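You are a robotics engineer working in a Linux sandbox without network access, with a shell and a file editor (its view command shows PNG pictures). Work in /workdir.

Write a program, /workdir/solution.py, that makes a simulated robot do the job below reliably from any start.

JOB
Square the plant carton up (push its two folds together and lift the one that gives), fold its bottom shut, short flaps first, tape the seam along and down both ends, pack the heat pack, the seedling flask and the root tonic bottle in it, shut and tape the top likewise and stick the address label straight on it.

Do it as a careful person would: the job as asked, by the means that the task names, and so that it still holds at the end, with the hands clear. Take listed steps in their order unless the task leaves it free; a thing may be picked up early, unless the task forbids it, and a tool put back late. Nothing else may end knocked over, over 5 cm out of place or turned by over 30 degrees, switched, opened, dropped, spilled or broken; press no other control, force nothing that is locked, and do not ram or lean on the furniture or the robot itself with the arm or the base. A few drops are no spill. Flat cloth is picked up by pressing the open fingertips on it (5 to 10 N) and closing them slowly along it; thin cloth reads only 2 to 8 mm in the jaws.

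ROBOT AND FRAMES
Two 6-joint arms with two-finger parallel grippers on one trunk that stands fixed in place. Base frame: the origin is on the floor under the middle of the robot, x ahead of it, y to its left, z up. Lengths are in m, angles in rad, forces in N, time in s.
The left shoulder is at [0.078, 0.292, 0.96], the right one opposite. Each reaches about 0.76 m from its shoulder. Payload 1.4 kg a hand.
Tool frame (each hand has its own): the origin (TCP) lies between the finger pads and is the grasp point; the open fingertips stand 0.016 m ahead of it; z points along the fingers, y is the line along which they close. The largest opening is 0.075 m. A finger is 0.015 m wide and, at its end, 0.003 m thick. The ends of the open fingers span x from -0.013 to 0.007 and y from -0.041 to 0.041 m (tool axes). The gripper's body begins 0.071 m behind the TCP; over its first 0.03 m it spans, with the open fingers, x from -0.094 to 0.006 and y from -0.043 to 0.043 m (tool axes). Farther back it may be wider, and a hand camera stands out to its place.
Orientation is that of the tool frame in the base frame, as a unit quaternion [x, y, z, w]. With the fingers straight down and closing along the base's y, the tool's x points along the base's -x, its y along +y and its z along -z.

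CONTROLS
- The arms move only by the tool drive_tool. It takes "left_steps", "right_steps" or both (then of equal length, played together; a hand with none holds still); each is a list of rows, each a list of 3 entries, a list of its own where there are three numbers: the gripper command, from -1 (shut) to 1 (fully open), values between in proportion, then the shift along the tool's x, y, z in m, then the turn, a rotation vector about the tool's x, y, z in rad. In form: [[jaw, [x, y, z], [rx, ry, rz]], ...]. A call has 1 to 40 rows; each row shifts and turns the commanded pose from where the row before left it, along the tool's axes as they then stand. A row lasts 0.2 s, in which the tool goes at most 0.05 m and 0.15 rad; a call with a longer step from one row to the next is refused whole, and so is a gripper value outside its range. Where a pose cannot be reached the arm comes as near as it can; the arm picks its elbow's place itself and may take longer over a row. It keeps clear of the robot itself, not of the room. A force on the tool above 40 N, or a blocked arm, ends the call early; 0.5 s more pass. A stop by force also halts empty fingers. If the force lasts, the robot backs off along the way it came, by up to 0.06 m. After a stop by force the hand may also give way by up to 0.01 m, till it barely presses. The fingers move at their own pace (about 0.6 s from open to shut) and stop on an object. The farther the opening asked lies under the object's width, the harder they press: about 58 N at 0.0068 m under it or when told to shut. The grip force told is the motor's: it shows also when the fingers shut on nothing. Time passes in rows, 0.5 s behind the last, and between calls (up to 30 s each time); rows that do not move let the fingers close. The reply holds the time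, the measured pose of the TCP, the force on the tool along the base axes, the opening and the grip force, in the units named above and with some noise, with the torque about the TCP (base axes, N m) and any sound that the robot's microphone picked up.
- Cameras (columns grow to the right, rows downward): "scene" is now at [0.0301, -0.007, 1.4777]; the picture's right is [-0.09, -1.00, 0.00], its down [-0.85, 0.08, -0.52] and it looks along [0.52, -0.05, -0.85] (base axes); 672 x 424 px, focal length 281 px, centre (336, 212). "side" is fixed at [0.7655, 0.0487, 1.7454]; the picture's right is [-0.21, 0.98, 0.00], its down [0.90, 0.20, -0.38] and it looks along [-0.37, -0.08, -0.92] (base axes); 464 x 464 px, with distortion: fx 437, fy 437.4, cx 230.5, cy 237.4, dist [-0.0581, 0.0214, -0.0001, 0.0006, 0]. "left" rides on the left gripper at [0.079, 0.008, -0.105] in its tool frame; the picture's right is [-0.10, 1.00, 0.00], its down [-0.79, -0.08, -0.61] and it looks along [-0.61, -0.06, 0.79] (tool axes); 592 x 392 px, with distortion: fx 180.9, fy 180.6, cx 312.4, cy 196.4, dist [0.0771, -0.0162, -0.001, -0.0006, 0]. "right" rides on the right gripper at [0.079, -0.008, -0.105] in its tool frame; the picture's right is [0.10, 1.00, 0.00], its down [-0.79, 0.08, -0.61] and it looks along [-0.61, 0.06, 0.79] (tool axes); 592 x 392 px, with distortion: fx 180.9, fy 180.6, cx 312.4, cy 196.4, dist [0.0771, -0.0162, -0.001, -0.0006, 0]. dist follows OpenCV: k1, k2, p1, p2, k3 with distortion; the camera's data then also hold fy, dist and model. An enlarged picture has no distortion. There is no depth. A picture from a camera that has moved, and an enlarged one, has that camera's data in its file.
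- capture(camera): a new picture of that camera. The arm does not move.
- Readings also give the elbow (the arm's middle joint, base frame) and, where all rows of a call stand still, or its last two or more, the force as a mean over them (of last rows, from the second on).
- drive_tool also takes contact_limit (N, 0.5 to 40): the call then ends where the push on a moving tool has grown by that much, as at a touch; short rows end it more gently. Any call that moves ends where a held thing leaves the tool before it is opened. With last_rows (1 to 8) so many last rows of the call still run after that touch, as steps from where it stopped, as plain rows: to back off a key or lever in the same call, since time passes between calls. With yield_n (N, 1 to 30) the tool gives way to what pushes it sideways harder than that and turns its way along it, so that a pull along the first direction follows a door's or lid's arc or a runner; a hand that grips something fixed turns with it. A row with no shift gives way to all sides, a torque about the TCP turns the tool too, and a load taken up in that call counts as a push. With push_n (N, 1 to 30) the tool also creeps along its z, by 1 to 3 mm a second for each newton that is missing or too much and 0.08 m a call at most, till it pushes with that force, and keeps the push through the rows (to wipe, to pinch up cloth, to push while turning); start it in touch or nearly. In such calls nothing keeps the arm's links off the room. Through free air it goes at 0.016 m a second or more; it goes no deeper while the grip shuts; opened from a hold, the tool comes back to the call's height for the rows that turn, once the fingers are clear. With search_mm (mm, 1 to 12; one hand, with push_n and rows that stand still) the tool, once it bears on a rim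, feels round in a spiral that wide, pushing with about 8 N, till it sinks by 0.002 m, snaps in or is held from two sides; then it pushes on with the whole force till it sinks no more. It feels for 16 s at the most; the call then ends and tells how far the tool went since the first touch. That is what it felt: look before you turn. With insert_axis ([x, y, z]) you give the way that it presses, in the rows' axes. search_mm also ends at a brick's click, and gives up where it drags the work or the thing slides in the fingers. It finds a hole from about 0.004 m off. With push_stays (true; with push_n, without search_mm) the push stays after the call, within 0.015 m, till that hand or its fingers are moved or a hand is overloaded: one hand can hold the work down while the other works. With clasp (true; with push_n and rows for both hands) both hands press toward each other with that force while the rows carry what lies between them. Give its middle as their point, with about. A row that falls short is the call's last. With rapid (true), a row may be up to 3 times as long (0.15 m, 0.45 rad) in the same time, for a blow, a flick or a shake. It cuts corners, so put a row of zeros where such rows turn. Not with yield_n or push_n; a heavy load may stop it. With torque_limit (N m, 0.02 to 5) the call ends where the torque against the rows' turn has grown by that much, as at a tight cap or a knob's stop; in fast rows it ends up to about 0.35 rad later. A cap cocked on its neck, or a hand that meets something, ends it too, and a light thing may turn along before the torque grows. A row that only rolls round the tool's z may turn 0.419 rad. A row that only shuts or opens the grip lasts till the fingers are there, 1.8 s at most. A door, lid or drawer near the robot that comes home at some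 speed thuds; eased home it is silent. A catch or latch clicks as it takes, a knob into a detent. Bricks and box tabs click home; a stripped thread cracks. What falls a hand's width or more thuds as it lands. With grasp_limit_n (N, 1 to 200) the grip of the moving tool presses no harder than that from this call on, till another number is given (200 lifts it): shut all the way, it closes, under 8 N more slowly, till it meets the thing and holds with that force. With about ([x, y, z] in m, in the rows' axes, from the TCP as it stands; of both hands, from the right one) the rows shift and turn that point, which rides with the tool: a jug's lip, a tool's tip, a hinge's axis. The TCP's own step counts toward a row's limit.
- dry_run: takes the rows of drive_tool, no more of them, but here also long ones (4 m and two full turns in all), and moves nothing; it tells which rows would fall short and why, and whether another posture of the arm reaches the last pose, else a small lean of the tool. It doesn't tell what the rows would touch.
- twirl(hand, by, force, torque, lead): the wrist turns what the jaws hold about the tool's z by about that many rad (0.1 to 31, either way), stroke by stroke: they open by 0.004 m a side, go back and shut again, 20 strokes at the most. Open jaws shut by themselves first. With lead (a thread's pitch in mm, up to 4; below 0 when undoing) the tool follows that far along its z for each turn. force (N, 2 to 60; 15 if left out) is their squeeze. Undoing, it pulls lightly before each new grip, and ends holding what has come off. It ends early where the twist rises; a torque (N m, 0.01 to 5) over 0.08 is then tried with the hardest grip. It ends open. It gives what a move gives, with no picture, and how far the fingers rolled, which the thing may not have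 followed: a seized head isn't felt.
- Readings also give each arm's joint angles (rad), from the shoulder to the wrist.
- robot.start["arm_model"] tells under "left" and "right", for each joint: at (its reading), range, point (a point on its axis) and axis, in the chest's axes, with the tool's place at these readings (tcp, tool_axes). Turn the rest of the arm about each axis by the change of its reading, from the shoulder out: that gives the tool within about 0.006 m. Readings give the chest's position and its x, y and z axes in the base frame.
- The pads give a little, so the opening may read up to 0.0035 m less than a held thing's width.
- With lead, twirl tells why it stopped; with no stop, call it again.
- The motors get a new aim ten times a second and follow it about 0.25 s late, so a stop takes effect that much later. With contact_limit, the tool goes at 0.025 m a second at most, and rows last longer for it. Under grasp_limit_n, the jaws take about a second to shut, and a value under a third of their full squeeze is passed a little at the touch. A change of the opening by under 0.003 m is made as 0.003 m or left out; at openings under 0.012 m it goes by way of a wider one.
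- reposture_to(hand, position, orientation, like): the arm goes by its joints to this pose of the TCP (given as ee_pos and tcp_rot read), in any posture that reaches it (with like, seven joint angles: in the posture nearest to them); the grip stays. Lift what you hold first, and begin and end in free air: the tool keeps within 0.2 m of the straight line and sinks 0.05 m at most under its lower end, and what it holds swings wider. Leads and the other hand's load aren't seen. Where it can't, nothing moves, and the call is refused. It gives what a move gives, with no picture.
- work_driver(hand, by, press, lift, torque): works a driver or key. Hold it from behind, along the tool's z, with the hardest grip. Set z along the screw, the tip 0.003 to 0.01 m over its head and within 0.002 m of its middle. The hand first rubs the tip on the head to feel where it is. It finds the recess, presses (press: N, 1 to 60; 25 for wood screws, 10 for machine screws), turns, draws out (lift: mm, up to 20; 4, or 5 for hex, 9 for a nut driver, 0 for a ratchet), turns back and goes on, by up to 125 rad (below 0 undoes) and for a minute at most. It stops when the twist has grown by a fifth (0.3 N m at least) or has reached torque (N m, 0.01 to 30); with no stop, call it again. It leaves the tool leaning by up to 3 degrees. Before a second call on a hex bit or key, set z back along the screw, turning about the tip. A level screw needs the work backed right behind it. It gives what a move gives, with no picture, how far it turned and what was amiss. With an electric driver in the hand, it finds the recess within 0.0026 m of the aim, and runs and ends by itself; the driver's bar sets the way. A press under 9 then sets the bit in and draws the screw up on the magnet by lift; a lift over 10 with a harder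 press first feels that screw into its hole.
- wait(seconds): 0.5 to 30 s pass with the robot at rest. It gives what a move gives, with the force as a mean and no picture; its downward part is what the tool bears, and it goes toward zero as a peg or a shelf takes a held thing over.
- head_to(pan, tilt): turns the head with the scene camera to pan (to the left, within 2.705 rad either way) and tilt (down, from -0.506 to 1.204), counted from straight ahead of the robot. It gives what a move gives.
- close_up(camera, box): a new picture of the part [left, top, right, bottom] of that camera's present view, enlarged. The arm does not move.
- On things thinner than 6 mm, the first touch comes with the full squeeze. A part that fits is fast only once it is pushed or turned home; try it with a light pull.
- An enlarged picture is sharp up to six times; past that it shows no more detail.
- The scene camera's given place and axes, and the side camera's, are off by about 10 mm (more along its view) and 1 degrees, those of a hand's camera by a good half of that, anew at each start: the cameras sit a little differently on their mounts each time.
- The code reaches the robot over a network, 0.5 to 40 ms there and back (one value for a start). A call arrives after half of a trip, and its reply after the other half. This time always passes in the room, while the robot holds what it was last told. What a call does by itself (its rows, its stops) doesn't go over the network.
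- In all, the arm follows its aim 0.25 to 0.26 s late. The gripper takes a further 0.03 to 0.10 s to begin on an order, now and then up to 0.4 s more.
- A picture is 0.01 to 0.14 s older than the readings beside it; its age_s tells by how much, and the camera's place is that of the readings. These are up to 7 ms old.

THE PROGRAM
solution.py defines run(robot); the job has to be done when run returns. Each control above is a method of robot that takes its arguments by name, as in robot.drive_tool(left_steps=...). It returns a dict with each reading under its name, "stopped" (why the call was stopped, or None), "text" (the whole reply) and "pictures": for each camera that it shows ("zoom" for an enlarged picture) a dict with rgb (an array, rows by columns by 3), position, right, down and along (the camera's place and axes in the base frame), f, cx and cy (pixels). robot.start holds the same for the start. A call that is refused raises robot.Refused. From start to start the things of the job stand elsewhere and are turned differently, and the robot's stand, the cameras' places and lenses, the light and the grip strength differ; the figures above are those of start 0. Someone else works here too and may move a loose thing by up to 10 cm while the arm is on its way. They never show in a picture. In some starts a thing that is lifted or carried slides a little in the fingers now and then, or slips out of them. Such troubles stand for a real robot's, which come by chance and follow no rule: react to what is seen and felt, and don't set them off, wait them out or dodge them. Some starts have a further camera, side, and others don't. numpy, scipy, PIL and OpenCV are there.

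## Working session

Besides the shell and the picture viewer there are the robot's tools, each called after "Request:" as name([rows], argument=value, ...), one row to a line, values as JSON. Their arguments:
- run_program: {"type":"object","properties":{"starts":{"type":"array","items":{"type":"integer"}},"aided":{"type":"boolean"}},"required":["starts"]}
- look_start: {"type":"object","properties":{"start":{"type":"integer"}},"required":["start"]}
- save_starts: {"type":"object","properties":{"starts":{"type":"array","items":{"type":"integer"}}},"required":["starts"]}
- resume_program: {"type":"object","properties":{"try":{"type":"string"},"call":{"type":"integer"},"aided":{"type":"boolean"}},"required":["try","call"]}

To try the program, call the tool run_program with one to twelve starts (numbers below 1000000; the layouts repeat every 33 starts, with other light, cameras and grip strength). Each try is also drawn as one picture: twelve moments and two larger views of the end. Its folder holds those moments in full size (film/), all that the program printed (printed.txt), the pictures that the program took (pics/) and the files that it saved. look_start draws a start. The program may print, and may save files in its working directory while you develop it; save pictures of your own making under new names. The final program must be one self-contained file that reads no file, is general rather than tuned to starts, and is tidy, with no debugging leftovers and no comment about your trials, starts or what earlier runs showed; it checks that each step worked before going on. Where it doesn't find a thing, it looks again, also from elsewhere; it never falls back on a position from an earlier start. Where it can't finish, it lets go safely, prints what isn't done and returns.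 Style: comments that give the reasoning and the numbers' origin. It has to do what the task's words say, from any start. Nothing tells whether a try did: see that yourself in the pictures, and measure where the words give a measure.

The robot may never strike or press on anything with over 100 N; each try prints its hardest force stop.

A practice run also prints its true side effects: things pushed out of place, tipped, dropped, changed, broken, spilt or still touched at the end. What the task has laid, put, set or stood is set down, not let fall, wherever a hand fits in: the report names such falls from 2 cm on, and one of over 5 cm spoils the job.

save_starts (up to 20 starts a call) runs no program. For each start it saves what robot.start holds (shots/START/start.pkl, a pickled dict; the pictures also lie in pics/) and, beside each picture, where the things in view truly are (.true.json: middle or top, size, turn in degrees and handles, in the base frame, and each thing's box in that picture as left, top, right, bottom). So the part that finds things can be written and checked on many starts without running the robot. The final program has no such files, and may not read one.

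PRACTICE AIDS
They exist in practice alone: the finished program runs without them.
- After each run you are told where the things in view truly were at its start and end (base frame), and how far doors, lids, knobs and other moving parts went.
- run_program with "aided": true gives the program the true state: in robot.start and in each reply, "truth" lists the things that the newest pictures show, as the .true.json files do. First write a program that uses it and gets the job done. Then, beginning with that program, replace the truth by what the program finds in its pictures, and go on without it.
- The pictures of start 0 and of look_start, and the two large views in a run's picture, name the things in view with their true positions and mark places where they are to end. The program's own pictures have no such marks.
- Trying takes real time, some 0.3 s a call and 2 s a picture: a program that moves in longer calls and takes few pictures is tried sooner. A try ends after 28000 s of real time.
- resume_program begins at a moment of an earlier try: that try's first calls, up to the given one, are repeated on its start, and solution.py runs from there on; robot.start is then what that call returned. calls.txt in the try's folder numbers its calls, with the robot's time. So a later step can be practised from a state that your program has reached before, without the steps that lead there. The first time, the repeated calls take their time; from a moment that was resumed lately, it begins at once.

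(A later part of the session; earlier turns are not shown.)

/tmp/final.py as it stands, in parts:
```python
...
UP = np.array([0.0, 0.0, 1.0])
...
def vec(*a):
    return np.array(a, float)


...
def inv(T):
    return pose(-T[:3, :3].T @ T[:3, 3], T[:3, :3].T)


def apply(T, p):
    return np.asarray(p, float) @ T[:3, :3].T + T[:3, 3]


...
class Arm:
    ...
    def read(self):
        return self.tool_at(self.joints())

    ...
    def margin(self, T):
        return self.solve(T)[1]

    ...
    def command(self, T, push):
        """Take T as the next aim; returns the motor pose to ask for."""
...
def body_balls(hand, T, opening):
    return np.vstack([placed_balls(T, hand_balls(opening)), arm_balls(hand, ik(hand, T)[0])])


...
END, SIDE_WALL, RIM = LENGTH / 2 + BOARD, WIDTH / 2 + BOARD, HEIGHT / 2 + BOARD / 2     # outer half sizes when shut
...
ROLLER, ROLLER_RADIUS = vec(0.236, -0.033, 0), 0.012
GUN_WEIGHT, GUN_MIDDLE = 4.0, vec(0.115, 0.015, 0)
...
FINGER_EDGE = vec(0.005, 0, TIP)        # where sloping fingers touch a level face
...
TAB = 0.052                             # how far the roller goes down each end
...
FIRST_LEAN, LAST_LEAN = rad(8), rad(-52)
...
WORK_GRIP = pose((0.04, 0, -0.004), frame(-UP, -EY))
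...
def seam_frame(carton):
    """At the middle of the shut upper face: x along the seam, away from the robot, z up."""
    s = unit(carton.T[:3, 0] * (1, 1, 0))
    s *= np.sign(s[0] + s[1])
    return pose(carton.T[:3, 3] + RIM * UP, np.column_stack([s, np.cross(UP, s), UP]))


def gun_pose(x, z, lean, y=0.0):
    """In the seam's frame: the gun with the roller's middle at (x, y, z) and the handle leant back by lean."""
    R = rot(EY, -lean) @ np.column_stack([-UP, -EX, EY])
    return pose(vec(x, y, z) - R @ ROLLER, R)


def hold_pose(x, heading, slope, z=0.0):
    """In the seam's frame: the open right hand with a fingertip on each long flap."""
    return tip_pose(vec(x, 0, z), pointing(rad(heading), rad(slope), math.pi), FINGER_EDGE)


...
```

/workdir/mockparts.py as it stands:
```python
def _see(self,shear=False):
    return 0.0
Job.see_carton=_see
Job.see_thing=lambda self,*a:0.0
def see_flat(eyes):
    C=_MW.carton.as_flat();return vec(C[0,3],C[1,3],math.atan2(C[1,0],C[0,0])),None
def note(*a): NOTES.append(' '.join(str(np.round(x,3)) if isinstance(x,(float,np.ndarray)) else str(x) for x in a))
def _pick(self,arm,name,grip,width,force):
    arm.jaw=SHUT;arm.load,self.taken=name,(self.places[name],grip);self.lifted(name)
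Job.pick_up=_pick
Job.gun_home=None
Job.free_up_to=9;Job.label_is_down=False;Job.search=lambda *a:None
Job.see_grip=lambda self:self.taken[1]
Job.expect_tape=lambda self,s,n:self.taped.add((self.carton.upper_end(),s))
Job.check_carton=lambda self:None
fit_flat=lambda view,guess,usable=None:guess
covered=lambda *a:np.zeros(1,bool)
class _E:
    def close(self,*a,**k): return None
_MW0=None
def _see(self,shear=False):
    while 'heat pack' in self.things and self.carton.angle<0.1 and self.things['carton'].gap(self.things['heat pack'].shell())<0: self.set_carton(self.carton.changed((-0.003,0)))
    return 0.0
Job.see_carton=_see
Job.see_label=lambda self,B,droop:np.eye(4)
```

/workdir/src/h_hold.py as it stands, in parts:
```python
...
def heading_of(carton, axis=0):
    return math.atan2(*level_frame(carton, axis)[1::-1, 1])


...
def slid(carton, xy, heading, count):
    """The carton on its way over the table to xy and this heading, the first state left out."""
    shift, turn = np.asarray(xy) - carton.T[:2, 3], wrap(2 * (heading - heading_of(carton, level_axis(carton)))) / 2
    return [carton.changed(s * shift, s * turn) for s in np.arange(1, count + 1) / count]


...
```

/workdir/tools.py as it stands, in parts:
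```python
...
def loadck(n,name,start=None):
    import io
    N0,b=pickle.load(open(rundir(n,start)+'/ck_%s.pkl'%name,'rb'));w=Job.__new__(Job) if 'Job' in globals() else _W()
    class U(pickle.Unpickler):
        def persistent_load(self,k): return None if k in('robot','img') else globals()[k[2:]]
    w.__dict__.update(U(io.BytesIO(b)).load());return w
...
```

```bash
cd /workdir && cat src/k_tape.py
```

```text
# --------------------------------------------------------------------- taping
# The gun's frame lies in its handle: x toward the roller, y toward the side of the roll, z along the roll's axis.
# It lays tape toward its -y, and the blade behind the roller bites when the handle is leant far back.

ROLLER, ROLLER_RADIUS = vec(0.236, -0.033, 0), 0.012
GUN_WEIGHT, GUN_MIDDLE = 4.0, vec(0.115, 0.015, 0)
HANDLE_WIDTH = 0.022
GUN_LIFT = 0.05                         # its sagging head then clears the table by 2 cm
FINGER_EDGE = vec(0.005, 0, TIP)        # where sloping fingers touch a level face
# The tape takes from about 4.5 N on and drags with 1 N. Card slides at a quarter of its load, between hand and
# top alike, so the hand that holds the carton presses with as much as it can without counting as blocked.
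WALL_PUSH, TOP_PUSH, DRAG, HOLD_PUSH = 5.7, 8.0, 1.1, 15.0
TAB = 0.052                             # how far the roller goes down each end
SPRUNG = rad(54)                        # where long flaps rest that have been pressed shut
STRETCHES = ("near end", "top", "far end")
FIRST_LEAN, LAST_LEAN = rad(8), rad(-52)
# The wrist cannot roll far enough to hold the gun upright in the grip in which it can take it from its place,
# so the gun is laid down crosswise and taken again with the hand turned round.
WORK_GRIP = pose((0.04, 0, -0.004), frame(-UP, -EY))
CARRYING_GRIPS = [pose(WORK_GRIP[:3, 3], rot(EY, -rad(lean)) @ frame(-UP, EY)) for lean in (0, 8, 16, 24, 32, 40)]
GUN_BALLS = np.array([(x, 0, 0, 0.017) for x in np.linspace(-0.045, 0.075, 6)] + [(*ROLL, 0.03)]
                     + [(*(ROLL + vec(0.044 * math.cos(a), 0.044 * math.sin(a), z)), 0.011)
                        for a in np.arange(14) * math.pi / 7 for z in (-0.018, 0.018)]
                     + [(x, y, z, 0.012) for x, y in (ROLLER[:2], (0.215, -0.018), (0.19, -0.02), (0.195, 0.005)) for z in (-0.016, 0.016)])
ROLL_FACE = [("green", disc(ROLL + 0.025 * UP, 0.037, 0.0), True), ("tape", disc(ROLL + 0.025 * UP, 0.054, 0.0), True)]


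def seam_frame(carton):
    """At the middle of the shut upper face: x along the seam, away from the robot, z up."""
    s = unit(carton.T[:3, 0] * (1, 1, 0))
    s *= np.sign(s[0] + s[1])
    return pose(carton.T[:3, 3] + RIM * UP, np.column_stack([s, np.cross(UP, s), UP]))


def gun_pose(x, z, lean, y=0.0):
    """In the seam's frame: the gun with the roller's middle at (x, y, z) and the handle leant back by lean."""
    R = rot(EY, -lean) @ np.column_stack([-UP, -EX, EY])
    return pose(vec(x, y, z) - R @ ROLLER, R)


def hold_pose(x, heading, slope, z=0.0):
    """In the seam's frame: the open right hand with a fingertip on each long flap."""
    return tip_pose(vec(x, 0, z), pointing(rad(heading), rad(slope), math.pi), FINGER_EDGE)


class Taping(Folding):
    """The left hand works the gun while the right hand holds the flaps down."""

    def take_gun(self, grip):
        arm = self.rig.left
        arm.jaw = OPEN
        T = self.reach_for("gun", arm, lambda: (lean_in(arm, shifted(self.places["gun"] @ grip, 0.08 * UP)), self.places["gun"] @ grip))
        arm.move(shifted(T, 0.035 * UP))
        arm.settle()
        arm.move(T, step=0.012)
        arm.settle()
        self.pick_up(arm, "gun", grip, HANDLE_WIDTH, 200)
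        if self.gun_home is None:
            self.gun_home = self.taken[0]
        self.hold_gun(grip)
        arm.move(shifted(T, GUN_LIFT * UP))

    def hold_gun(self, grip):
        arm = self.rig.left
        self.taken, self.held["left"] = (self.taken[0], grip), placed_balls(inv(grip), GUN_BALLS)
        arm.weight, arm.weight_at, arm.push_at = GUN_WEIGHT, apply(inv(grip), GUN_MIDDLE), apply(inv(grip), ROLLER)

    def raise_gun(self):
        arm = self.rig.left
        arm.move(lean_in(arm, shifted(arm.aim, max(0.0, TABLE + 0.145 - arm.aim[2, 3]) * UP)))

    def see_grip(self):
        """The work grip as it really is: the gun can slide and tilt between the pads, and its roll shows how far."""
        T, view = self.rig.left.read(), self.eyes.look("left")
        maps = colour_maps(view, plan_grid(0.3, 0.6, -0.2, 0.2, TABLE, 0.01))

        def gun(x):
            return T @ inv(pose(WORK_GRIP[:3, 3] + (x[0], 0, x[1]), rot(EY, x[2]) @ WORK_GRIP[:3, :3]))

        G, share = max((fit_parts(view, maps, ROLL_FACE, lambda x: gun(x + (slide, 0, tilt)), (0.01, 0.003, 0.1))
                        for slide in (0, -0.008, -0.016, 0.008) for tilt in (0, -0.08, -0.16, 0.08)), key=lambda fit: fit[1])
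        note("grip", (inv(G) @ T)[:3, 3] - WORK_GRIP[:3, 3], "roller", apply(WORK_GRIP @ inv(T) @ G, ROLLER) - ROLLER, "share %.2f" % share)
        if DEBUG: DEBUG("grip")
        if share < 0.1:
            raise Mishap("the gun sits badly in the hand")
        return inv(G) @ T

    def lay_gun(self, G, grip):
        """The heavy gun is carried no higher than it has to be."""
        arm, T = self.rig.left, shifted(G @ grip, GUN_LIFT * UP)
        ways = [through(arm.aim, [shifted(blend(arm.aim, T, 0.5), (*d, 0)), T]) for d in
                ((0, 0), (-0.05, 0), (0, 0.05), (-0.08, -0.03), (-0.1, -0.08))] if arm.aim[2, 3] < T[2, 3] + 0.02 else []
        need = min(0.01, *(self.gap(arm, P, ("table",)) - 0.003 for P in (arm.aim, T)))
        way = next((way for way in ways if min(self.gap(arm, P, ("table",)) for P in way) > need), None)
        note("low way", way is not None)
        if way:
            self.rig.play({arm: way})
        else:
            self.raise_gun()
            self.travel(arm, lean_in(arm, shifted(G @ grip, 0.12 * UP)))
        arm.move(T, shifted(G @ grip, 0.02 * UP))
        arm.settle(0.002)
        arm.move(G @ grip, step=0.005)
        arm.load, arm.weight = None, 0.0
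        arm.move(arm.aim)
        arm.grip(OPEN)
        self.held["left"] = np.zeros((0, 4))
        arm.move(shifted(G @ grip, 0.035 * UP), lean_in(arm, shifted(G @ grip, 0.08 * UP)))
        self.put("gun", G)

    def carry_gun(self, G):
        """Lay the gun at G, with the fingers as upright as the reach allows."""
        arm = self.rig.left
        grip = max(CARRYING_GRIPS, key=lambda grip: min(0.12, *(arm.margin(shifted(P @ grip, 0.04 * UP)) for P in (G, self.places["gun"]))))
        self.take_gun(grip)
        self.lay_gun(G, grip)

    def crosswise(self):
        """A place for the gun on the free front of the bench, square to the arm and far to the left."""
        arm, others, best = self.rig.left, [t for name, t in self.things.items() if name != "gun"], (-1.0, None)
        for x in self.table_edge + vec(-0.02, 0.005, 0.03, 0.055, 0.08):
            for y in self.bench_edge + np.arange(0.04, 0.22, 0.02):
                R = rot(UP, math.atan2(y + 0.09 - BASE_Y, x - 0.09 - BASE_X) - rad(95))
                G = pose(vec(x, y, FRAME_Z["gun"]) - R @ ROLL, R)
                room = min(clearance(placed_balls(G, GUN_BALLS), others),
                           *(self.gap(arm, shifted(G @ grip, z * UP), ("arm", "gun", "table"), MAX_OPENING)
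                             for grip in (WORK_GRIP, CARRYING_GRIPS[0]) for z in (0, 0.04)))
                best = max(best, (min(room, 0.015) + 0.03 * (y - x), G), key=lambda b: b[0])
        return best[1]

    def roller(self):
        """Where the roller's middle is in the seam's frame."""
        arm = self.rig.left
        return apply(inv(self.seam) @ arm.read(), arm.push_at)

    def steer(self, x, z, lean, along, up, step=0.005):
        """Take the roller to (x, z) with this push, and keep it over the seam. Returns where it got to."""
        self.rig.left.move(self.seam @ gun_pose(x, z, lean, self.across) @ self.taken[1], step=step, turn=0.07,
                           push=self.seam[:3, :3] @ vec(along, 0, up))
        self.sounds += self.rig.reply.get("heard") or ""
        at = self.roller()
        self.across = np.clip(self.across - 0.6 * at[1], -0.015, 0.015)
        note("steer", vec(x, z, lean, along, up), at, self.rig.reply.get("heard"))
        return at

    def expect_roller(self, is_on_track):
        if not is_on_track or abs(self.roller()[1]) > 0.018:
            raise Mishap("the roller has left the seam")

    def expect_tape(self, stretch, rips):
        """The tape rips off its roll audibly for every 2 cm that are laid."""
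        note("rips", stretch, self.sounds.count("rip"))
        if self.sounds.count("rip") >= rips:
            self.taped.add((self.carton.upper_end(), stretch))
        self.sounds = ""
        if (self.carton.upper_end(), stretch) not in self.taped:
            raise Mishap("the tape did not take on the " + stretch)

    def shut_long_flaps(self):
        """Catch both sprung flaps from above. Near their free edges they take less force to hold down."""
        arm, S = self.rig.right, self.seam

        def at(z):      # steep fingers keep the camera, which hangs under the hand, off the flaps
            return lean_in(arm, S @ hold_pose(0.05, 10, 58, z), apply(S, (0.05, 0, z)))

        arm.jaw, arm.push_at = OPEN, FINGER_EDGE
        self.travel(arm, at(0.09))
        self.check_carton()
        arm.move(at(0.065))
        arm.settle()
        arm.move(at(0.042), step=0.006)
        for z, opening, force in ((0.03, 0.075, 7), (0.015, 0.075, 10), (0.006, 0.05, 12), (0.002, 0.045, 12.5)):
            arm.jaw = jaw_for(opening)
            arm.move(at(z), step=0.005, push=-force * UP)
        self.set_carton(with_flaps(self.carton, LONG_FLAPS, math.pi / 2))
        self.rig.call("wait", seconds=SET_TIME)
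        note("shut", apply(inv(S) @ arm.read(), FINGER_EDGE))
        if not -0.009 < apply(inv(S) @ arm.read(), FINGER_EDGE)[2] < 0.015:
            raise Mishap("the long flaps do not shut")

    def hold_aside(self):
        """Swing the holding arm aside to make room for the gun."""
        arm = self.rig.right
        arm.jaw = OPEN
        arm.move(self.seam @ hold_pose(0.05, 62, 27), turn=0.06, push=-11 * UP)
        arm.move(arm.aim, push=-HOLD_PUSH * UP)
        note("held", apply(inv(self.seam) @ arm.read(), FINGER_EDGE))

    def lift_hold(self):
        arm = self.rig.right
        arm.move(arm.aim, push=-4 * UP)
        arm.move_by(0.05 * UP, step=0.01)

    def tape_first_end(self):
        """Up the near wall and round its edge. The soft arm would spring past the edge, so the push is eased there."""
        r, lean = ROLLER_RADIUS, FIRST_LEAN
        self.across, self.sounds = 0.0, ""
        near = self.seam @ gun_pose(-END - r - 0.025, -TAB, lean)
        self.travel(self.rig.left, near @ self.taken[1])
        self.hold_gun(self.see_grip())
        self.rig.left.move(near @ self.taken[1])
        self.rig.left.settle(0.0015, 3)
        self.steer(-END - r, -TAB, lean, 0, 0)
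        wall = self.steer(-END - r, -TAB, lean, 2, 0)[0]
        self.steer(wall, -TAB, lean, 4, 0)
        self.steer(wall, -TAB, lean, WALL_PUSH, DRAG / 2)
        for z in (-0.036, -0.022, -0.008):
            self.expect_roller(self.steer(wall, z, lean, WALL_PUSH, DRAG)[0] < wall + 0.015)
        z = -0.004
        wall = self.steer(wall, z, lean, 2, DRAG)[0]
        while self.steer(wall, z := z + 0.004, lean, 2, DRAG)[0] < wall + 0.008:
            self.expect_roller(z < 0.035)
        x = edge = wall + r - 0.004        # the grip gives
        while self.steer(x := max(x + 0.004, edge + 0.014), z, lean, DRAG / 2, DRAG)[0] < edge + 0.01:
            self.expect_roller(x < edge + 0.035)
        for force in (1.5, 4, TOP_PUSH):
            self.expect_roller(self.steer(x, r, lean, DRAG / 2, -force)[2] > 0)
        self.steer(edge + 0.045, r, lean, DRAG / 2, -TOP_PUSH)
        self.expect_tape("near end", 2)
        self.see_grip()
        return edge

    def tape_top(self, edge):
        r = ROLLER_RADIUS
        self.lift_hold()
        self.park(self.rig.right)
        for s in np.arange(1, 6) / 5:
            lean = FIRST_LEAN + s * (LAST_LEAN - FIRST_LEAN)
            self.expect_roller(self.steer(edge + 0.04 + s * (2 * END - 0.07), r, lean, DRAG / 2, -TOP_PUSH, 0.008)[2] > -0.004)
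        self.expect_tape("top", 4)
        self.see_grip()
        arm, T = self.rig.right, self.seam @ hold_pose(-0.04, 20, 45)
        self.travel(arm, shifted(T, 0.03 * UP))
        arm.settle(0.002)
        arm.move(T, step=0.008, push=-3 * UP)
        arm.move(T, push=-9 * UP)
        arm.move(T, push=-HOLD_PUSH * UP)

    def tape_last_end(self, edge):
        r, lean, x = ROLLER_RADIUS, LAST_LEAN, edge - 0.014
        self.steer(x, r, lean, DRAG / 2, -TOP_PUSH)
        top = self.steer(x, r, lean, DRAG / 2, -2.5)[2]
        while self.steer(x := x + 0.004, top, lean, DRAG / 2, -2.5)[2] > top - 0.009:
            self.expect_roller(x < edge + 0.04)
        z, x = -0.012, max(x - 0.004, edge + r)
        while (at := self.steer(x, z, lean, -1, -DRAG / 2))[2] > -0.01:
            self.expect_roller((z := z - 0.004) > -0.032)
        sag = max(0.0, z - at[2] - 0.004)
        wall = self.steer(x, z + sag, lean, -3, -DRAG / 2)[0]
        for z in (z, -0.035, -TAB):
            self.expect_roller(self.steer(wall, z + sag, lean, -WALL_PUSH, -DRAG / 2)[0] > wall - 0.015)
        self.steer(wall, -TAB, lean, 0, 0)
        self.steer(wall + 0.02, -TAB + 0.01, rad(-42), 0, 0)
        self.steer(wall + 0.025, 0.06, rad(-25), 0, 0, 0.012)
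        self.expect_tape("far end", 1)

    def break_off(self):
        """The gun leaves first, while the other hand still holds the carton against the tape's pull."""
        left, right = self.rig.arms
        left.restart()
        if self.things["carton"].gap(self.balls(left)) < 0.03:
            out = 0.02 * unit(self.seam[:3, :3] @ (self.roller() * (1, 0, 0)))
            left.move(shifted(left.aim, out + 0.01 * UP), lean_in(left, shifted(left.aim, out + 0.12 * UP)), step=0.012)
        if self.things["carton"].gap(self.balls(right)) < 0.03:
            self.lift_hold()
        if self.is_untaped() and self.carton.flaps[self.carton.upper_end()][FRONT] > SPRUNG:
            self.set_carton(with_flaps(self.carton, LONG_FLAPS, SPRUNG))

    def is_untaped(self):
        return all(end != self.carton.upper_end() for end, _ in self.taped)

    def tape_seam(self):
        self.seam = seam_frame(self.carton)
        try:
            self.shut_long_flaps()
            self.hold_aside()
            edge = self.tape_first_end()
            self.tape_top(edge)
            self.tape_last_end(edge + 2 * END)
        except Mishap:
            self.break_off()
            raise
        self.lift_hold()
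        self.park(self.rig.right)
```

```bash
cd /workdir && ./tl 114 158 382 411 | cut -c1-150 | grep -v "^39[3-9]\|^40[0-4]"; ./tg 114 158 364 389 "tape gun" | cut -c1-110 | grep " l"; awk '/===== 7/,/missed the flap/' runs/114_start181/log.txt | grep -v "see \|^   I" | cut -c1-170 | head -24
```

```text
382  l40 0.331 0.167 1.278 F[5,2,4] o22 C 0.416 0.094 0.871 y-149 t90 
383  l24 0.264 -0.086 1.072 F[-1,2,-5] o22 C 0.416 0.094 0.871 y-149 t90 
384 capture C 0.416 0.094 0.871 y-149 t90 
385  l1 0.268 -0.094 1.072 F[-5,8,-7] o22 C 0.416 0.094 0.871 y-149 t90 
386  l1 0.268 -0.094 1.076 F[-1,1,-6] o22 C 0.416 0.094 0.871 y-149 t90 
387  l1 0.268 -0.094 1.076 F[-2,1,-7] o22 C 0.416 0.094 0.871 y-149 t90 
388  l12 0.249 -0.104 1.078 F[1,0,-8] o22 C 0.416 0.094 0.871 y-149 t90 
389  l9 0.249 -0.104 1.079 F[0,1,-8] o22 C 0.416 0.094 0.871 y-149 t90 
391 wait C 0.416 0.094 0.871 y-149 t90 
392  l1 0.249 -0.104 1.078 F[0,0,-1] o22 C 0.416 0.094 0.871 y-149 t90 
405  l1 0.227 0.746 0.780 F[1,5,-4] o22 C 0.423 -0.173 0.871 y-109 t90 
406  l4 0.229 0.746 0.766 F[0,1,1] o22 C 0.423 -0.173 0.871 y-109 t90 
407  l1 0.229 0.745 0.764 F[-2,-8,6] o22 C 0.423 -0.173 0.871 y-109 t90 
408  l1 0.224 0.733 0.764 F[-2,-3,6] o74 C 0.423 -0.173 0.871 y-109 t90 
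409  l4 0.227 0.741 0.835 F[-1,-1,-2] o75 C 0.423 -0.173 0.871 y-109 t90 
410  l17 0.248 0.546 1.009 F[2,2,1] o75 C 0.423 -0.173 0.871 y-109 t90 
411 reposture_to C 0.423 -0.173 0.871 y-109 t90 
364  l1 0.228 0.744 0.765 o21.9 g57 | 0.296 0.727 0.769 y-24 t0
365  l2 0.228 0.739 0.810 o21.9 g57 | 0.295 0.724 0.812 y-24 t1
366  l3 0.229 0.739 0.883 o21.9 g57 | 0.295 0.725 0.884 y-24 t1
382  l40 0.331 0.167 1.278 o21.9 g57 | 0.321 0.138 1.216 y-89 t94
383  l24 0.264 -0.086 1.072 o21.9 g57 | 0.255 -0.077 0.998 y30 t90
385  l1 0.268 -0.094 1.072 o21.9 g57 | 0.259 -0.084 0.999 y30 t90
386  l1 0.268 -0.094 1.076 o21.9 g58 | 0.259 -0.085 1.002 y27 t90
387  l1 0.268 -0.094 1.076 o21.9 g58 | 0.259 -0.086 1.002 y27 t90
388  l12 0.249 -0.104 1.078 o21.9 g57 | 0.241 -0.092 1.004 y36 t89
389  l9 0.249 -0.104 1.079 o21.9 g57 | 0.241 -0.092 1.004 y36 t89
===== 7 shut and tape the bottom cpu 48
[356] pick gun 0.022 0.022
[360] carton False [0.4564 0.0287 0.871 ] 89.01796513549377 [33624] fill 0.986 off 0.0026
[371] shut [ 0.0474  0.0035 -0.0004]
[373] held [ 0.0493  0.0008 -0.0021]
[376] grip [-0.0024 -0.     -0.0104] roller [0.0029 0.     0.0011] share 0.33
   G {'centre': [0.232, -0.072, 0.997], 'yaw': 29.0, 'tilt': 90, 'handles': [[0.232, -0.072, 1.092]]} tool [ 0.2728 -0.0768  1.0598]
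[380] steer [-0.1255 -0.052   0.1396  0.      0.    ] [-0.1245 -0.0025 -0.0515] None
[381] steer [-0.1255 -0.052   0.1396  2.      0.    ] [-0.1186 -0.0009 -0.0469] None
[382] steer [-0.1186 -0.052   0.1396  4.      0.    ] [-0.1175 -0.0015 -0.048 ] rip
[383] steer [-0.1186 -0.052   0.1396  5.7     0.55  ] [-0.1072  0.0003 -0.0433] None
[384] steer [-0.1186 -0.036   0.1396  5.7     1.1   ] [-0.107  -0.0021 -0.0267] rip
[385] steer [-0.1186 -0.022   0.1396  5.7     1.1   ] [-0.1066 -0.0016 -0.0125] rip
[386] steer [-0.1186 -0.008   0.1396  5.7     1.1   ] [-0.0861 -0.002   0.0156] rip
[389] MISHAP the roller has left the seam
   T  [0.412, 0.105, 0.871] -151.0 90 {'Kb': 90.4, 'Kt': 1.7, 'bw': 88.4, 'Fb': 90.3, 'Lb': 92.7, 'Lt': 0.0, 'lw': 91.6, 'Rb': 90.9, 'rw': 91.6}
[397] low way False
[408] carton False [0.4689 0.0387 0.871 ] 89.01796513549377 [32950] fill 0.940 off 0.0192
[412] pinch 0 left 55 -0.10466703901468127
[412] pinch 0 right 54 0.018747546732930262
[412] slide [0.445 0.03 ] 0.5235987755982988 0.018747546732930262
[415] carton False [0.4632 0.0344 0.871 ] 89.01796513549377 [27899] fill 0.946 off 0.0093
[418] pinch 0.055 0.0022 0.1
[418] MISHAP the jaws missed the flap
```

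```bash
cd /workdir && for d in runs/112_start1{46,56,47,55} runs/114_start1{62,63,77,84,86,90}; do grep -h "steer \[.* 5.7 \|\] grip" $d/log.txt | awk '/grip/{if(n)print s; s=""; n=1; next} {gsub(/[\[\]]/," "); if(c++<400) s=s sprintf(" (%s>%s z%s>%s)",$3,$8,$4,$10)} END{print s}' | grep "z-0.052" | cut -c1-150; done; ./tl 114 181 380 389 | cut -c1-150;  ./tl 114 158 392 402 | cut -c1-150
```

```text
 (-0.1142>-0.1104 z-0.052>-0.0491) (-0.1142>-0.1078 z-0.036>-0.0306) (-0.1142>-0.1078 z-0.022>-0.0162) (-0.1142>-0.1047 z-0.008>0.0029)
 (-0.1149>-0.1107 z-0.052>-0.051) (-0.1149>-0.1099 z-0.036>-0.0346) (-0.1149>-0.1095 z-0.022>-0.0216) (-0.1149>-0.1094 z-0.008>-0.0083)
 (-0.1121>-0.1076 z-0.052>-0.0497) (-0.1121>-0.1073 z-0.036>-0.0344) (-0.1121>-0.1075 z-0.022>-0.0215) (-0.1121>-0.1071 z-0.008>-0.0073)
 (-0.1209>-0.1137 z-0.052>-0.0508) (-0.1209>-0.1121 z-0.036>-0.0326) (-0.1209>-0.1122 z-0.022>-0.0193) (-0.1209>-0.1117 z-0.008>-0.0061)
 (-0.1198>-0.1158 z-0.052>-0.0565) (-0.1198>-0.1153 z-0.036>-0.0374) (-0.1198>-0.115 z-0.022>-0.0213) (-0.1198>-0.1152 z-0.008>-0.0075)
 (-0.1204>-0.117 z-0.052>-0.0524) (-0.1204>-0.1162 z-0.036>-0.0295) (-0.1204>-0.1161 z-0.022>-0.015) (-0.1204>-0.1156 z-0.008>-0.0019)
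 (-0.1202>-0.1173 z-0.052>-0.0471) (-0.1202>-0.117 z-0.036>-0.0297) (-0.1202>-0.1165 z-0.022>-0.0161) (-0.1202>-0.1164 z-0.008>-0.0039)
 (-0.1214>-0.1084 z-0.052>-0.0493) (-0.1214>-0.1089 z-0.036>-0.0301) (-0.1214>-0.1083 z-0.022>-0.0145) (-0.1214>-0.1079 z-0.008>-0.0029)
 (-0.1231>-0.1199 z-0.052>-0.0509) (-0.1231>-0.1163 z-0.036>-0.0298) (-0.1231>-0.1158 z-0.022>-0.0154) (-0.1231>-0.1159 z-0.008>-0.0014)
 (-0.1169>-0.1134 z-0.052>-0.0512) (-0.1169>-0.1117 z-0.036>-0.0326) (-0.1169>-0.1114 z-0.022>-0.0173) (-0.1169>-0.1109 z-0.008>-0.0049)
 (-0.1258>-0.1227 z-0.052>-0.0518) (-0.1258>-0.1218 z-0.036>-0.0277) (-0.1258>-0.1205 z-0.022>-0.0152) (-0.1258>-0.1198 z-0.008>-0.0024)
 (-0.1202>-0.1118 z-0.052>-0.0467) (-0.1202>-0.1109 z-0.036>-0.0288) (-0.1202>-0.111 z-0.022>-0.0156) (-0.1202>-0.1107 z-0.008>-0.0032)
 (-0.1209>-0.1169 z-0.052>-0.0513) (-0.1209>-0.1164 z-0.036>-0.0317) (-0.1209>-0.116 z-0.022>-0.0168) (-0.1209>-0.1154 z-0.008>-0.002)
 (-0.1184>-0.1084 z-0.052>-0.0515) (-0.1184>-0.1078 z-0.036>-0.032) (-0.1184>-0.1079 z-0.022>-0.0168) (-0.1184>-0.1071 z-0.008>-0.0051)
 (-0.1175>-0.1141 z-0.052>-0.0504) (-0.1175>-0.1104 z-0.036>-0.0301) (-0.1175>-0.1099 z-0.022>-0.0152) (-0.1175>-0.109 z-0.008>-0.0003)
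380  l5 0.305 -0.070 1.050 F[-2,1,-5] o22 C 0.403 0.097 0.871 y-149 t90 
381  l1 0.307 -0.066 1.054 F[0,-4,-7] o22 C 0.403 0.097 0.871 y-149 t90 
382  l2 0.309 -0.065 1.053 F[-1,-6,-2] o22 C 0.403 0.097 0.871 y-149 t90  rip
383  l1 0.314 -0.060 1.057 F[0,-6,-5] o22 C 0.411 0.105 0.871 y-151 t90 
384  l4 0.315 -0.060 1.073 F[-3,-2,-8] o22 C 0.411 0.105 0.871 y-151 t90  rip
385  l3 0.315 -0.059 1.088 F[-2,-3,-9] o22 C 0.411 0.105 0.871 y-151 t90  rip
386  l3 0.323 -0.053 1.112 F[0,-2,-10] o22 C 0.412 0.105 0.871 y-151 t90  rip
387  l12 0.307 -0.062 1.227 F[0,4,-8] o22 C 0.412 0.105 0.871 y-151 t90  snap
388  r2 0.492 0.044 0.934 F[-4,0,4] o74 C 0.412 0.105 0.871 y-151 t90 
389  r5 0.488 0.042 0.980 F[-7,-2,-4] o74 C 0.412 0.105 0.871 y-151 t90 
392  l1 0.249 -0.104 1.078 F[0,0,-1] o22 C 0.416 0.094 0.871 y-149 t90 
393  r3 0.498 0.048 0.954 F[1,2,1] o75 C 0.416 0.094 0.871 y-149 t90 
394  r1 0.498 0.048 0.954 F[2,0,2] o75 C 0.416 0.094 0.871 y-149 t90 
395  r3 0.497 0.018 0.967 F[-1,3,-3] o75 C 0.412 0.082 0.871 y-146 t90 
396  r1 0.494 0.015 0.983 F[-3,1,-4] o75 C 0.412 0.079 0.871 y-145 t90 
397  r24 0.256 -0.542 1.005 F[4,-5,2] o75 C 0.423 -0.173 0.871 y-109 t90 
398  l1 0.249 -0.104 1.077 F[-1,0,-3] o22 C 0.423 -0.173 0.871 y-109 t90 
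399  l40 0.407 0.681 0.943 F[-4,-6,-7] o22 C 0.423 -0.173 0.871 y-109 t90 
400  l7 0.223 0.742 0.878 F[-4,-13,-6] o22 C 0.423 -0.173 0.871 y-109 t90 
401  l4 0.223 0.746 0.780 F[1,6,-3] o22 C 0.423 -0.173 0.871 y-109 t90 
402  l1 0.224 0.743 0.779 F[0,-1,-4] o22 C 0.423 -0.173 0.871 y-109 t90 
```

```bash
cd /workdir && cat tools.py | cut -c1-200 | head -40; cat src/d_room.py | sed -n 1,98p
```

```text
import json,glob,pickle,os,sys
TOLD=0.03
for _f in ("/tmp/a.png","/tmp/b.png"):
    if os.path.exists(_f): os.remove(_f)
for f in sorted(glob.glob('/workdir/src/[a-d]_*.py'))+sorted(glob.glob('/workdir/src/[e-y]_*.py')): exec(compile(open(f).read(),f,'exec'))
np.set_printoptions(precision=4,suppress=True,linewidth=170)
def lastrun(k=1): return sorted(glob.glob('/workdir/runs/*'),key=lambda s:int(s.split('/')[-1].split('_')[0]))[-k]
def rundir(n): return glob.glob('/workdir/runs/%03d_*'%n)[0]
def loadpic(f):
    d=json.load(open(f[:-4]+'.json')); d['rgb']=cv2.imread(f)[:,:,::-1].copy(); return d
def save(im,f='/tmp/a.png'): cv2.imwrite(f,im[:,:,::-1] if im.ndim==3 else im)
def ortho(v,x0,x1,y0,y1,z,res=0.0005,grid=0.05):
    xs=np.arange(x1,x0,-res);ys=np.arange(y1,y0,-res)
    P=np.stack(np.broadcast_arrays(xs[:,None],ys[None,:],z),-1)
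    im=v.sample(v.rgb,P)
    if grid:
        for x in np.arange(math.ceil(x0/grid)*grid,x1,grid):
            r=int(round((x1-x)/res));cv2.line(im,(0,r),(im.shape[1],r),(0,255,255),1) if 0 else im.__setitem__((slice(r,r+1),slice(None,None,6)),(0,255,255));cv2.putText(im,'%.2f'%x,(0,r-2),0,0.4,(255
        for y in np.arange(math.ceil(y0/grid)*grid,y1,grid):
            c=int(round((y1-y)/res));im[::6,c:c+1]=(0,255,255);cv2.putText(im,'%.2f'%y,(c+2,12),0,0.4,(255,255,0),1)
    return im
def note(*a): print(*a)
def rundir(n,start=None): return glob.glob('/workdir/runs/%03d_start%s'%(n,'*' if start is None else start))[0]
def recpics(R):
    """records of a run with their pictures attached"""
    rec=pickle.load(open(R+'/rec.pkl','rb'));fs=sorted((f for f in glob.glob(R+'/pics/*.png') if not os.path.basename(f).startswith('000')),key=lambda f:int(os.path.basename(f).split('_')[0]))
    rs=[r for r in rec if r['pics']];fs=fs[len(fs)-len(rs):]
    for r,f in zip(rs,fs): r['file']=f
    return rs
def mpose(r,h): return pose(r['last'][h+'_ee_pos'],Rotation.from_quat(r['last'][h+'_tcp_rot']).as_matrix())
def truth0(start):
    th={}
    for f in glob.glob(f'/workdir/shots/{start}/pics/*.true.json'):
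        for t in json.load(open(f))['things']: th[t['name']]=t
    return th
def true_flat(start):
    t=truth0(start)['plant carton inside'];yaw=rad(t['yaw']+90)
    return vec(*apply(flat_pose(*t['top'][:2],yaw),(0.0495,-0.075,0))[:2],yaw)

class _W: pass

# ----------------------------------------------------------------- clearance
# The gripper's outline was measured in enlarged pictures. Each finger is a wedge, straight along the
# tool's +x side, where the camera stands out on its stalk.

FINGER = ((0.016, -0.003, 0.008, 0.003), (0.005, -0.014, 0.009, 0.004), (-0.006, -0.025, 0.010, 0.006),
          (-0.023, -0.043, 0.010, 0.015), (-0.040, -0.062, 0.010, 0.025), (-0.052, -0.090, 0.010, 0.028),
          (-0.066, -0.090, 0.010, 0.030))  # z, from x, to x, thickness


def hand_balls(opening):
    """Balls (x, y, z, radius) in the tool frame that stand for the gripper."""
    balls = [(x, s * (opening / 2 + y), z, 0.0) for z, x0, x1, thick in FINGER for s in (-1, 1) for y in (0, thick)
             for x in np.linspace(x0, x1, 2 + int((x1 - x0) / 0.03))]
    balls += [(x, y, -0.077, 0.010) for x in (-0.085, -0.057, -0.028, 0.0) for y in (-0.035, -0.012, 0.012, 0.035)]
    balls += [(-0.044, 0, z, 0.031) for z in (-0.10, -0.125)] + [(-0.08, 0, -0.098, 0.014)]
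    balls += [(x, 0, -0.122, 0.008) for x in (-0.005, 0.012, 0.029, 0.046, 0.063)] + [(0.087, 0, -0.117, 0.021)]
    return np.array(balls)


FINGER_BALLS = np.count_nonzero(hand_balls(0)[:, 3] == 0)       # these come first


def arm_balls(hand, q):
    """Balls that stand for the wrist's motors and the two links."""
    _, (_, shoulder, elbow, pitch, wrist, _), axes = chain(hand, q)
    balls = [(*wrist, 0.042), (*pitch, 0.045)] + [(*(wrist + 0.04 * axes[4]), 0.04)]
    balls += [(*(pitch + (elbow - pitch) * s), 0.045) for s in np.arange(1, 6) / 5]
    return np.array(balls + [(*(elbow + (shoulder - elbow) * s), 0.05) for s in (0.25, 0.5, 0.75)])


def placed_balls(T, balls):
    return np.column_stack([apply(T, balls[:, :3]), balls[:, 3]])


def body_balls(hand, T, opening):
    return np.vstack([placed_balls(T, hand_balls(opening)), arm_balls(hand, ik(hand, T)[0])])


def balls_gap(a, b):
    return (np.linalg.norm(a[:, None, :3] - b[:, :3], axis=2) - a[:, 3:] - b[:, 3]).min()


class Thing:
    """A box, or an upright cylinder, about the pose T."""

    def __init__(self, T, half, is_round=False):
        self.T, self.half, self.is_round = T, np.asarray(half, float), is_round

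    def gap(self, balls):
        p = np.abs((balls[:, :3] - self.T[:3, 3]) @ self.T[:3, :3])
        if self.is_round:
            p = np.column_stack([np.hypot(p[:, 0], p[:, 1]) - self.half[0], p[:, 2] - self.half[2]])
        else:
            p = p - self.half
        return (np.linalg.norm(np.maximum(p, 0), axis=1) + np.minimum(p.max(1), 0) - balls[:, 3]).min()

    def rim(self):
        """Points round its upper edge."""
        if self.is_round:
            return placed_balls(self.T, np.array([(math.cos(a), math.sin(a), 1, 0) for a in np.arange(16) * math.pi / 8]) * (*self.half, 0))
        return self.footprint() + vec(0, 0, self.half[2], 0)

    def shell(self):
        """Points round its top, its middle and its foot."""
        top = self.rim() if self.is_round else self.rim()[::2]
        return np.vstack([top - vec(0, 0, s * self.half[2], 0) for s in (0, 1, 2)])

    def footprint(self):
        """Balls along its outline, at half its height."""
        if self.is_round:
            return np.array([[*self.T[:3, 3], self.half[0]]])
        s = np.linspace(-1, 1, 9)
        return placed_balls(self.T, np.array([(a, b, 0, 0) for a in s for b in s if 1 in (abs(a), abs(b))]) * (*self.half, 0))


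# The robot's own platform, head pole and arm columns, fitted to what dry_run refuses.
OWN_BODY = [Thing(pose((0.0, 0.0, 0.75)), (0.16, 0.48, 0.10)), Thing(pose((0.0, 0.0, 1.1)), (0.045, 0.045, 0.5), True)]
OWN_COLUMNS = [Thing(pose((BASE_X, s * BASE_Y, 0.9)), (0.045, 0.045, 0.13), True) for s in (1, -1)]


def own_gap(balls):
    return min(clearance(balls, OWN_BODY), clearance(balls[:-4], OWN_COLUMNS))      # the last balls are the upper arm


def clearance(balls, things):
    return min((t.gap(balls) for t in things), default=1.0)


def tip_pose(point, R, at=(0.002, 0.0, TIP)):
    """The tool pose with axes R whose point at (the shut fingertips, unless given) lies at point."""
    return pose(point - R @ np.asarray(at, float), R)


def pointing(heading, slope, roll):
    """Tool axes with the fingers toward heading and down by slope; at roll 0 the camera is on top."""
    return rot(UP, heading) @ rot(EY, slope) @ frame(EX, -EY) @ rot(UP, roll)
```

```bash
cd /workdir && grep -n "def loadck" -A12 tools.py | cut -c1-160 | head -16; cat > /tmp/t8.py <<'EOF'
exec(open('tools.py').read())
def note(*a): pass
for run,s in [(114,158),(114,162),(114,163),(114,177),(114,181),(114,184),(114,186),(114,190),(112,146),(112,156)]:
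    w=loadck(run,'7',s) if 1 else None
    l,r=w.rig.arms
    c=slid(w.carton,w.carton.T[:2,3],heading_of(w.carton),1)[0];S=seam_frame(c)
    import copy
    out=[]
    for x,hd,sl in ((0.05,62,27),(0.05,68,27),(0.05,74,27),(0.06,62,27),(0.06,70,27),(0.05,68,23),(0.05,62,33)):
        R=copy.copy(r);R.push_at=FINGER_EDGE;T=S@hold_pose(x,hd,sl);R.aim=T;R.lead=np.zeros(6);R.trim=np.zeros(6)
        rb=body_balls('right',R.command(T,-15*UP),0.075)
        g=[]
        for (px,pz,al,up) in ((-END-0.037,-TAB,0,0),(-END-0.012,-TAB,5.7,1),(-END-0.012,0,5.7,1),(-END+0.045,0.012,0.5,-8)):
            L=copy.copy(l);P=S@gun_pose(px,pz,FIRST_LEAN)@WORK_GRIP;L.aim=P;L.lead=np.zeros(6);L.trim=np.zeros(6);L.weight=4;L.weight_at=apply(inv(WORK_GRIP),GUN_MIDDLE);L.push_at=apply(inv(WORK_GRIP),ROLLER)
            lb=body_balls('left',L.command(P,S[:3,:3]@vec(al,0,up)),0.022)
            D=np.linalg.norm(lb[:,None,:3]-rb[:,:3],axis=2)-lb[:,3:]-rb[:,3];i,k=np.unravel_index(D.argmin(),D.shape)
            g.append((D.min(),i-len(lb),k-len(rb)))
        out.append('%3.0f/%.2f'%(1000*min(g)[0],r.margin(T)))
        if len(out)==1: first=' '.join('%.0f(%d,%d)'%(1000*a,b,c_) for a,b,c_ in g)
    print(s,c.T[:2,3].round(3),'%.0f'%math.degrees(heading_of(c)),first,'|',*out)
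EOF
python3 /tmp/t8.py
```

```text
41:def loadck(n,name,start=None):
42-    import io
43-    N0,b=pickle.load(open(rundir(n,start)+'/ck_%s.pkl'%name,'rb'));w=Job.__new__(Job) if 'Job' in globals() else _W()
44-    class U(pickle.Unpickler):
45-        def persistent_load(self,k): return None if k in('robot','img') else globals()[k[2:]]
46-    w.__dict__.update(U(io.BytesIO(b)).load());return w
47-def recview(w,r):
48-    """calibrated View of a recorded picture"""
49-    w.rig.reply=r['last'];return w.eyes.placed(r['args']['camera'],loadpic(r['file']))
50-def planeview(v,M,a0,a1,b0,b1,z,res=0.00025,grid=0.01,lab=2):
51-    a=np.arange(a0,a1,res);b=np.arange(b0,b1,res)
52-    P=np.stack(np.broadcast_arrays(a[None,:],b[:,None],z),-1)
53-    im=v.sample(v.rgb,apply(M,P));k=int(round(grid/res))
158 [0.453 0.028] 30 42(-129,-5) 50(-129,-6) 75(-129,-6) 55(-129,-7) |  42/0.56  45/0.38  51/0.12  41/0.52  47/0.20  49/0.43  34/0.45
162 [0.452 0.031] 32 44(-130,-5) 50(-129,-6) 69(-129,-6) 58(-130,-7) |  44/0.55  44/0.31  52/0.04  42/0.45  48/0.13  49/0.40  36/0.39
163 [0.452 0.024] 29 36(-128,-6) 39(-129,-7) 61(-129,-6) 49(-130,-7) |  36/0.57  38/0.50  39/0.27  35/0.57  37/0.36  43/0.44  28/0.59
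177 [0.451 0.028] 30 41(-128,-6) 44(-129,-7) 63(-129,-6) 54(-130,-7) |  41/0.58  44/0.52  45/0.29  40/0.58  43/0.38  49/0.45  33/0.62
181 [0.455 0.03 ] 29 44(-126,-6) 47(-129,-7) 61(-129,-6) 60(-126,-8) |  44/0.59  47/0.37  49/0.11  44/0.51  47/0.19  52/0.46  37/0.43
184 [0.452 0.025] 30 32(-127,-6) 37(-129,-7) 58(-129,-6) 44(-130,-7) |  32/0.59  34/0.47  37/0.21  32/0.60  34/0.29  39/0.46  25/0.54
186 [0.447 0.031] 30 38(-127,-6) 44(-129,-7) 67(-129,-6) 47(-130,-7) |  38/0.60  40/0.50  44/0.24  38/0.60  41/0.32  45/0.47  31/0.56
190 [0.447 0.032] 30 43(-125,-6) 48(-129,-6) 68(-129,-6) 56(-130,-7) |  43/0.59  44/0.37  49/0.11  42/0.51  47/0.19  49/0.46  36/0.43
146 [0.452 0.028] 29 43(-125,-6) 49(-129,-6) 71(-129,-6) 52(-130,-7) |  43/0.60  44/0.47  49/0.21  42/0.60  48/0.29  49/0.47  36/0.53
156 [0.451 0.028] 31 37(-129,-5) 45(-129,-6) 70(-129,-6) 49(-129,-7) |  37/0.58  39/0.44  45/0.17  36/0.58  42/0.26  43/0.45  30/0.51
```

```bash
cd /workdir && awk '/===== 9/,/===== 15/' runs/114_start162/log.txt | grep -v "see \|CKPT\|pinch . \(left\|right\)\|crease" | sed 's/; label.*//' | cut -c1-190 | head -44
```

```text
===== 9 stand it upright cpu 63
[584] carton False [0.4969 0.0044 0.8536] 90.09226100136408 [29516] fill 0.969 off 0.0095
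[589] pinch 0.07 0.0044 12.6
  !! call 591 drive_tool stopped in row 11 (left hand): the held thing left the tool; the commanded pose is now the measured one []
[591] MISHAP stopped in row 11 (left hand): the held thing left the tool; the commanded pose is now the measured one
   T  [0.63, 0.078, 0.832] -15.0 89 {'Kb': 90.3, 'Kt': 0.5, 'bw': 87.6, 'Fb': 90.4, 'Ft': 0.6, 'Lb': 90.5, 'Lt': 1.2, 'lw': 92.4, 'Rb': 92.2, 'rw': 92.4}
   I heat pack [0.537, 0.393, 0.751] y10 t0; flask [0.434, 0.392, 0.779] y-120 t0; bottle [0.339, 0.394, 0.781] y109 t0
[602] carton False [0.5687 0.0044 0.7973] 90.09226100136408 [21079, 22496] fill 0.853 off 0.3215
[603] carton True [0.57   0.0037 0.7973] 90.09226100136408 [10995, 11761] fill 0.848 off 0.3222
   T  [0.585, 0.089, 0.797] -13.0 90 {}
   I heat pack [0.537, 0.393, 0.751] y10 t0; flask [0.434, 0.392, 0.779] y-120 t0; bottle [0.339, 0.394, 0.781] y109 t0
===== 10 pack the heat pack cpu 67
[608] slide [0.46 0.01] -0.6457718232379019 0.02
[610] carton False [0.5675 0.0044 0.7973] 90.09226100136408 [12182] fill 1.000 off 0.0075
[613] pinch 0.07 0.0027 54.6
[622] carton False [0.46   0.0106 0.7973] 90.09226100136408 [30543] fill 0.863 off 0.0047
[623] carton True [0.46   0.0106 0.7973] 90.09226100136408 [16251] fill 0.859 off 0.0054
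[639] pick heat pack 0.0496 0.05
[647] down heat pack [-0.0139  0.0084  0.0489]
[653] down heat pack [-0.0102  0.0061  0.0477]
[657] down heat pack [-0.0075  0.0037  0.047 ]
[658] MISHAP the heat pack does not get down to its place
   T  [0.534, 0.058, 0.797] -40.0 90 {'Kb': 90.3, 'Kt': -0.5, 'bw': 87.6, 'Fb': 90.3, 'Ft': 0.6, 'Lb': 90.1, 'Lt': -1.3, 'lw': 92.4, 'Rt': 31.4, 'rw': 92.4}
   I heat pack [0.472, -0.013, 0.975] y-28 t45; flask [0.434, 0.392, 0.779] y-120 t0; bottle [0.339, 0.394, 0.781] y109 t0
[666] down heat pack [ 0.0012 -0.0014  0.0106]
[673] carton False [ 0.4881 -0.0081  0.7973] 90.09226100136408 [29873] fill 0.869 off 0.0345
[674] carton True [ 0.4894 -0.0081  0.7973] 90.09226100136408 [15965] fill 0.864 off 0.0345
[678] slide [0.46 0.01] -0.6457718232379019 0.02
[680] carton False [ 0.49   -0.0075  0.7973] 90.09226100136408 [22716] fill 0.993 off 0.0074
[682] pinch 0.07 0.0032 8.5
[691] carton False [0.4556 0.015  0.7973] 90.09226100136408 [29974] fill 0.861 off 0.0091
[692] carton True [0.4581 0.015  0.7973] 90.09226100136408 [15831] fill 0.855 off 0.0064
[705] pick heat pack 0.0496 0.05
[709] down heat pack [-0.0032  0.0013  0.0069]
[716] carton False [ 0.4381 -0.0388  0.7973] 90.09226100136408 [32256] fill 0.876 off 0.0612
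[717] carton True [ 0.4394 -0.0387  0.7973] 90.09226100136408 [17243] fill 0.871 off 0.0612
   T  [0.484, 0.027, 0.797] -40.0 90 {}
   I heat pack [0.503, -0.044, 0.758] y-51 t0; flask [0.434, 0.392, 0.779] y-120 t0; bottle [0.339, 0.394, 0.781] y109 t0
===== 11 pack the flask cpu 79
[721] slide [0.46 0.01] -0.6457718232379019 0.02
[723] carton False [ 0.4394 -0.0381  0.7973] 90.09226100136408 [19741] fill 0.999 off 0.0013
[725] pinch 0.07 0.0032 11.0
[733] carton False [0.4588 0.0113 0.7973] 90.09226100136408 [32483] fill 0.889 off 0.0013
[742] pick flask 0.0519 0.053
```

```bash
cd /workdir && ./tl 114 162 589 596 Rt Lt | cut -c1-150; ./tl 114 163 532 540 Rt Lt | head -0; ./tl 117 163 484 488 Rt Lt | cut -c1-150;  ./tl 112 155 1 2000 Rt Lt | grep -B3 -A2 "STOP" | cut -c1-150 | head -14; ./mont 3 500 runs/114_start162/s_59*_mishap.png runs/114_start162/s_6*_step10.png runs/114_start162/s_65*_mishap.png
```

```text
589  l1 0.396 0.014 0.949 F[-1,0,3] o4 C 0.529 0.082 0.854 y93 t88 Lt1 Rt13
590  l8 0.476 0.020 1.014 F[-3,2,2] o4 C 0.563 0.076 0.865 y0 t88 Lt1 Rt8
591  l13 0.526 -0.018 0.921 F[-1,2,0] o1 C 0.631 0.078 0.834 y-15 t89 Lt1 Rt31 STOP stopped in row 11 (left hand): the held thing left the tool;
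593  l1 0.527 -0.017 0.922 F[0,0,-1] o1 C 0.585 0.089 0.797 y-13 t90 Lt1
594  l1 0.526 -0.017 0.922 F[0,1,1] o14 C 0.585 0.089 0.797 y-13 t90 Lt1
595  l3 0.515 -0.005 0.948 F[4,-5,1] o14 C 0.585 0.089 0.797 y-13 t90 Lt1
596  l1 0.514 -0.004 0.973 F[5,-2,0] o14 C 0.585 0.089 0.797 y-13 t90 Lt1
484  l1 0.407 -0.004 0.968 F[0,-2,0] o3 C 0.510 0.079 0.856 y91 t90 Lt0 Rt1
485  l8 0.492 0.004 1.016 F[-3,1,1] o3 C 0.546 0.073 0.865 y-6 t89 Lt0 Rt-5
486  l13 0.538 -0.043 0.902 F[-8,5,-1] o3 C 0.510 0.077 0.797 y-36 t90 Lt0 Rt21
487  l1 0.540 -0.046 0.902 F[-4,2,0] o40 C 0.501 0.085 0.797 y-37 t90 Lt0 Rt7
488  l5 0.533 -0.039 0.983 F[10,-6,2] o40 C 0.501 0.085 0.797 y-37 t90 Lt0 Rt7
514  l1 0.405 -0.010 0.963 F[2,0,-4] o70 C 0.550 0.067 0.854 y92 t88 Lt1 Rt8
515  l1 0.405 -0.010 0.966 F[1,0,0] o3 C 0.551 0.067 0.858 y79 t89 Lt1 Rt7
516  l8 0.483 -0.003 1.019 F[-6,6,-1] o3 C 0.575 0.073 0.865 y10 t88 Lt1 Rt10
517  l13 0.530 -0.025 1.019 F[1,-2,1] o1 C 0.605 0.074 0.864 y7 t88 Lt1 Rt21 STOP stopped in row 5 (left hand): the held thing left the tool; 
518  l9 0.529 -0.046 0.899 F[-12,9,-2] o1 r9 0.256 -0.555 1.010 F[0,1,0] o36 C 0.592 0.084 0.837 y41 t88 Lt-2 Rt33
520  l1 0.525 -0.041 0.888 F[6,-5,2] o1 C 0.589 0.083 0.839 y42 t87 Lt-5 Rt33Exception ignored on flushing sys.stdout:
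BrokenPipeError: [Errno 32] Broken pipe
```

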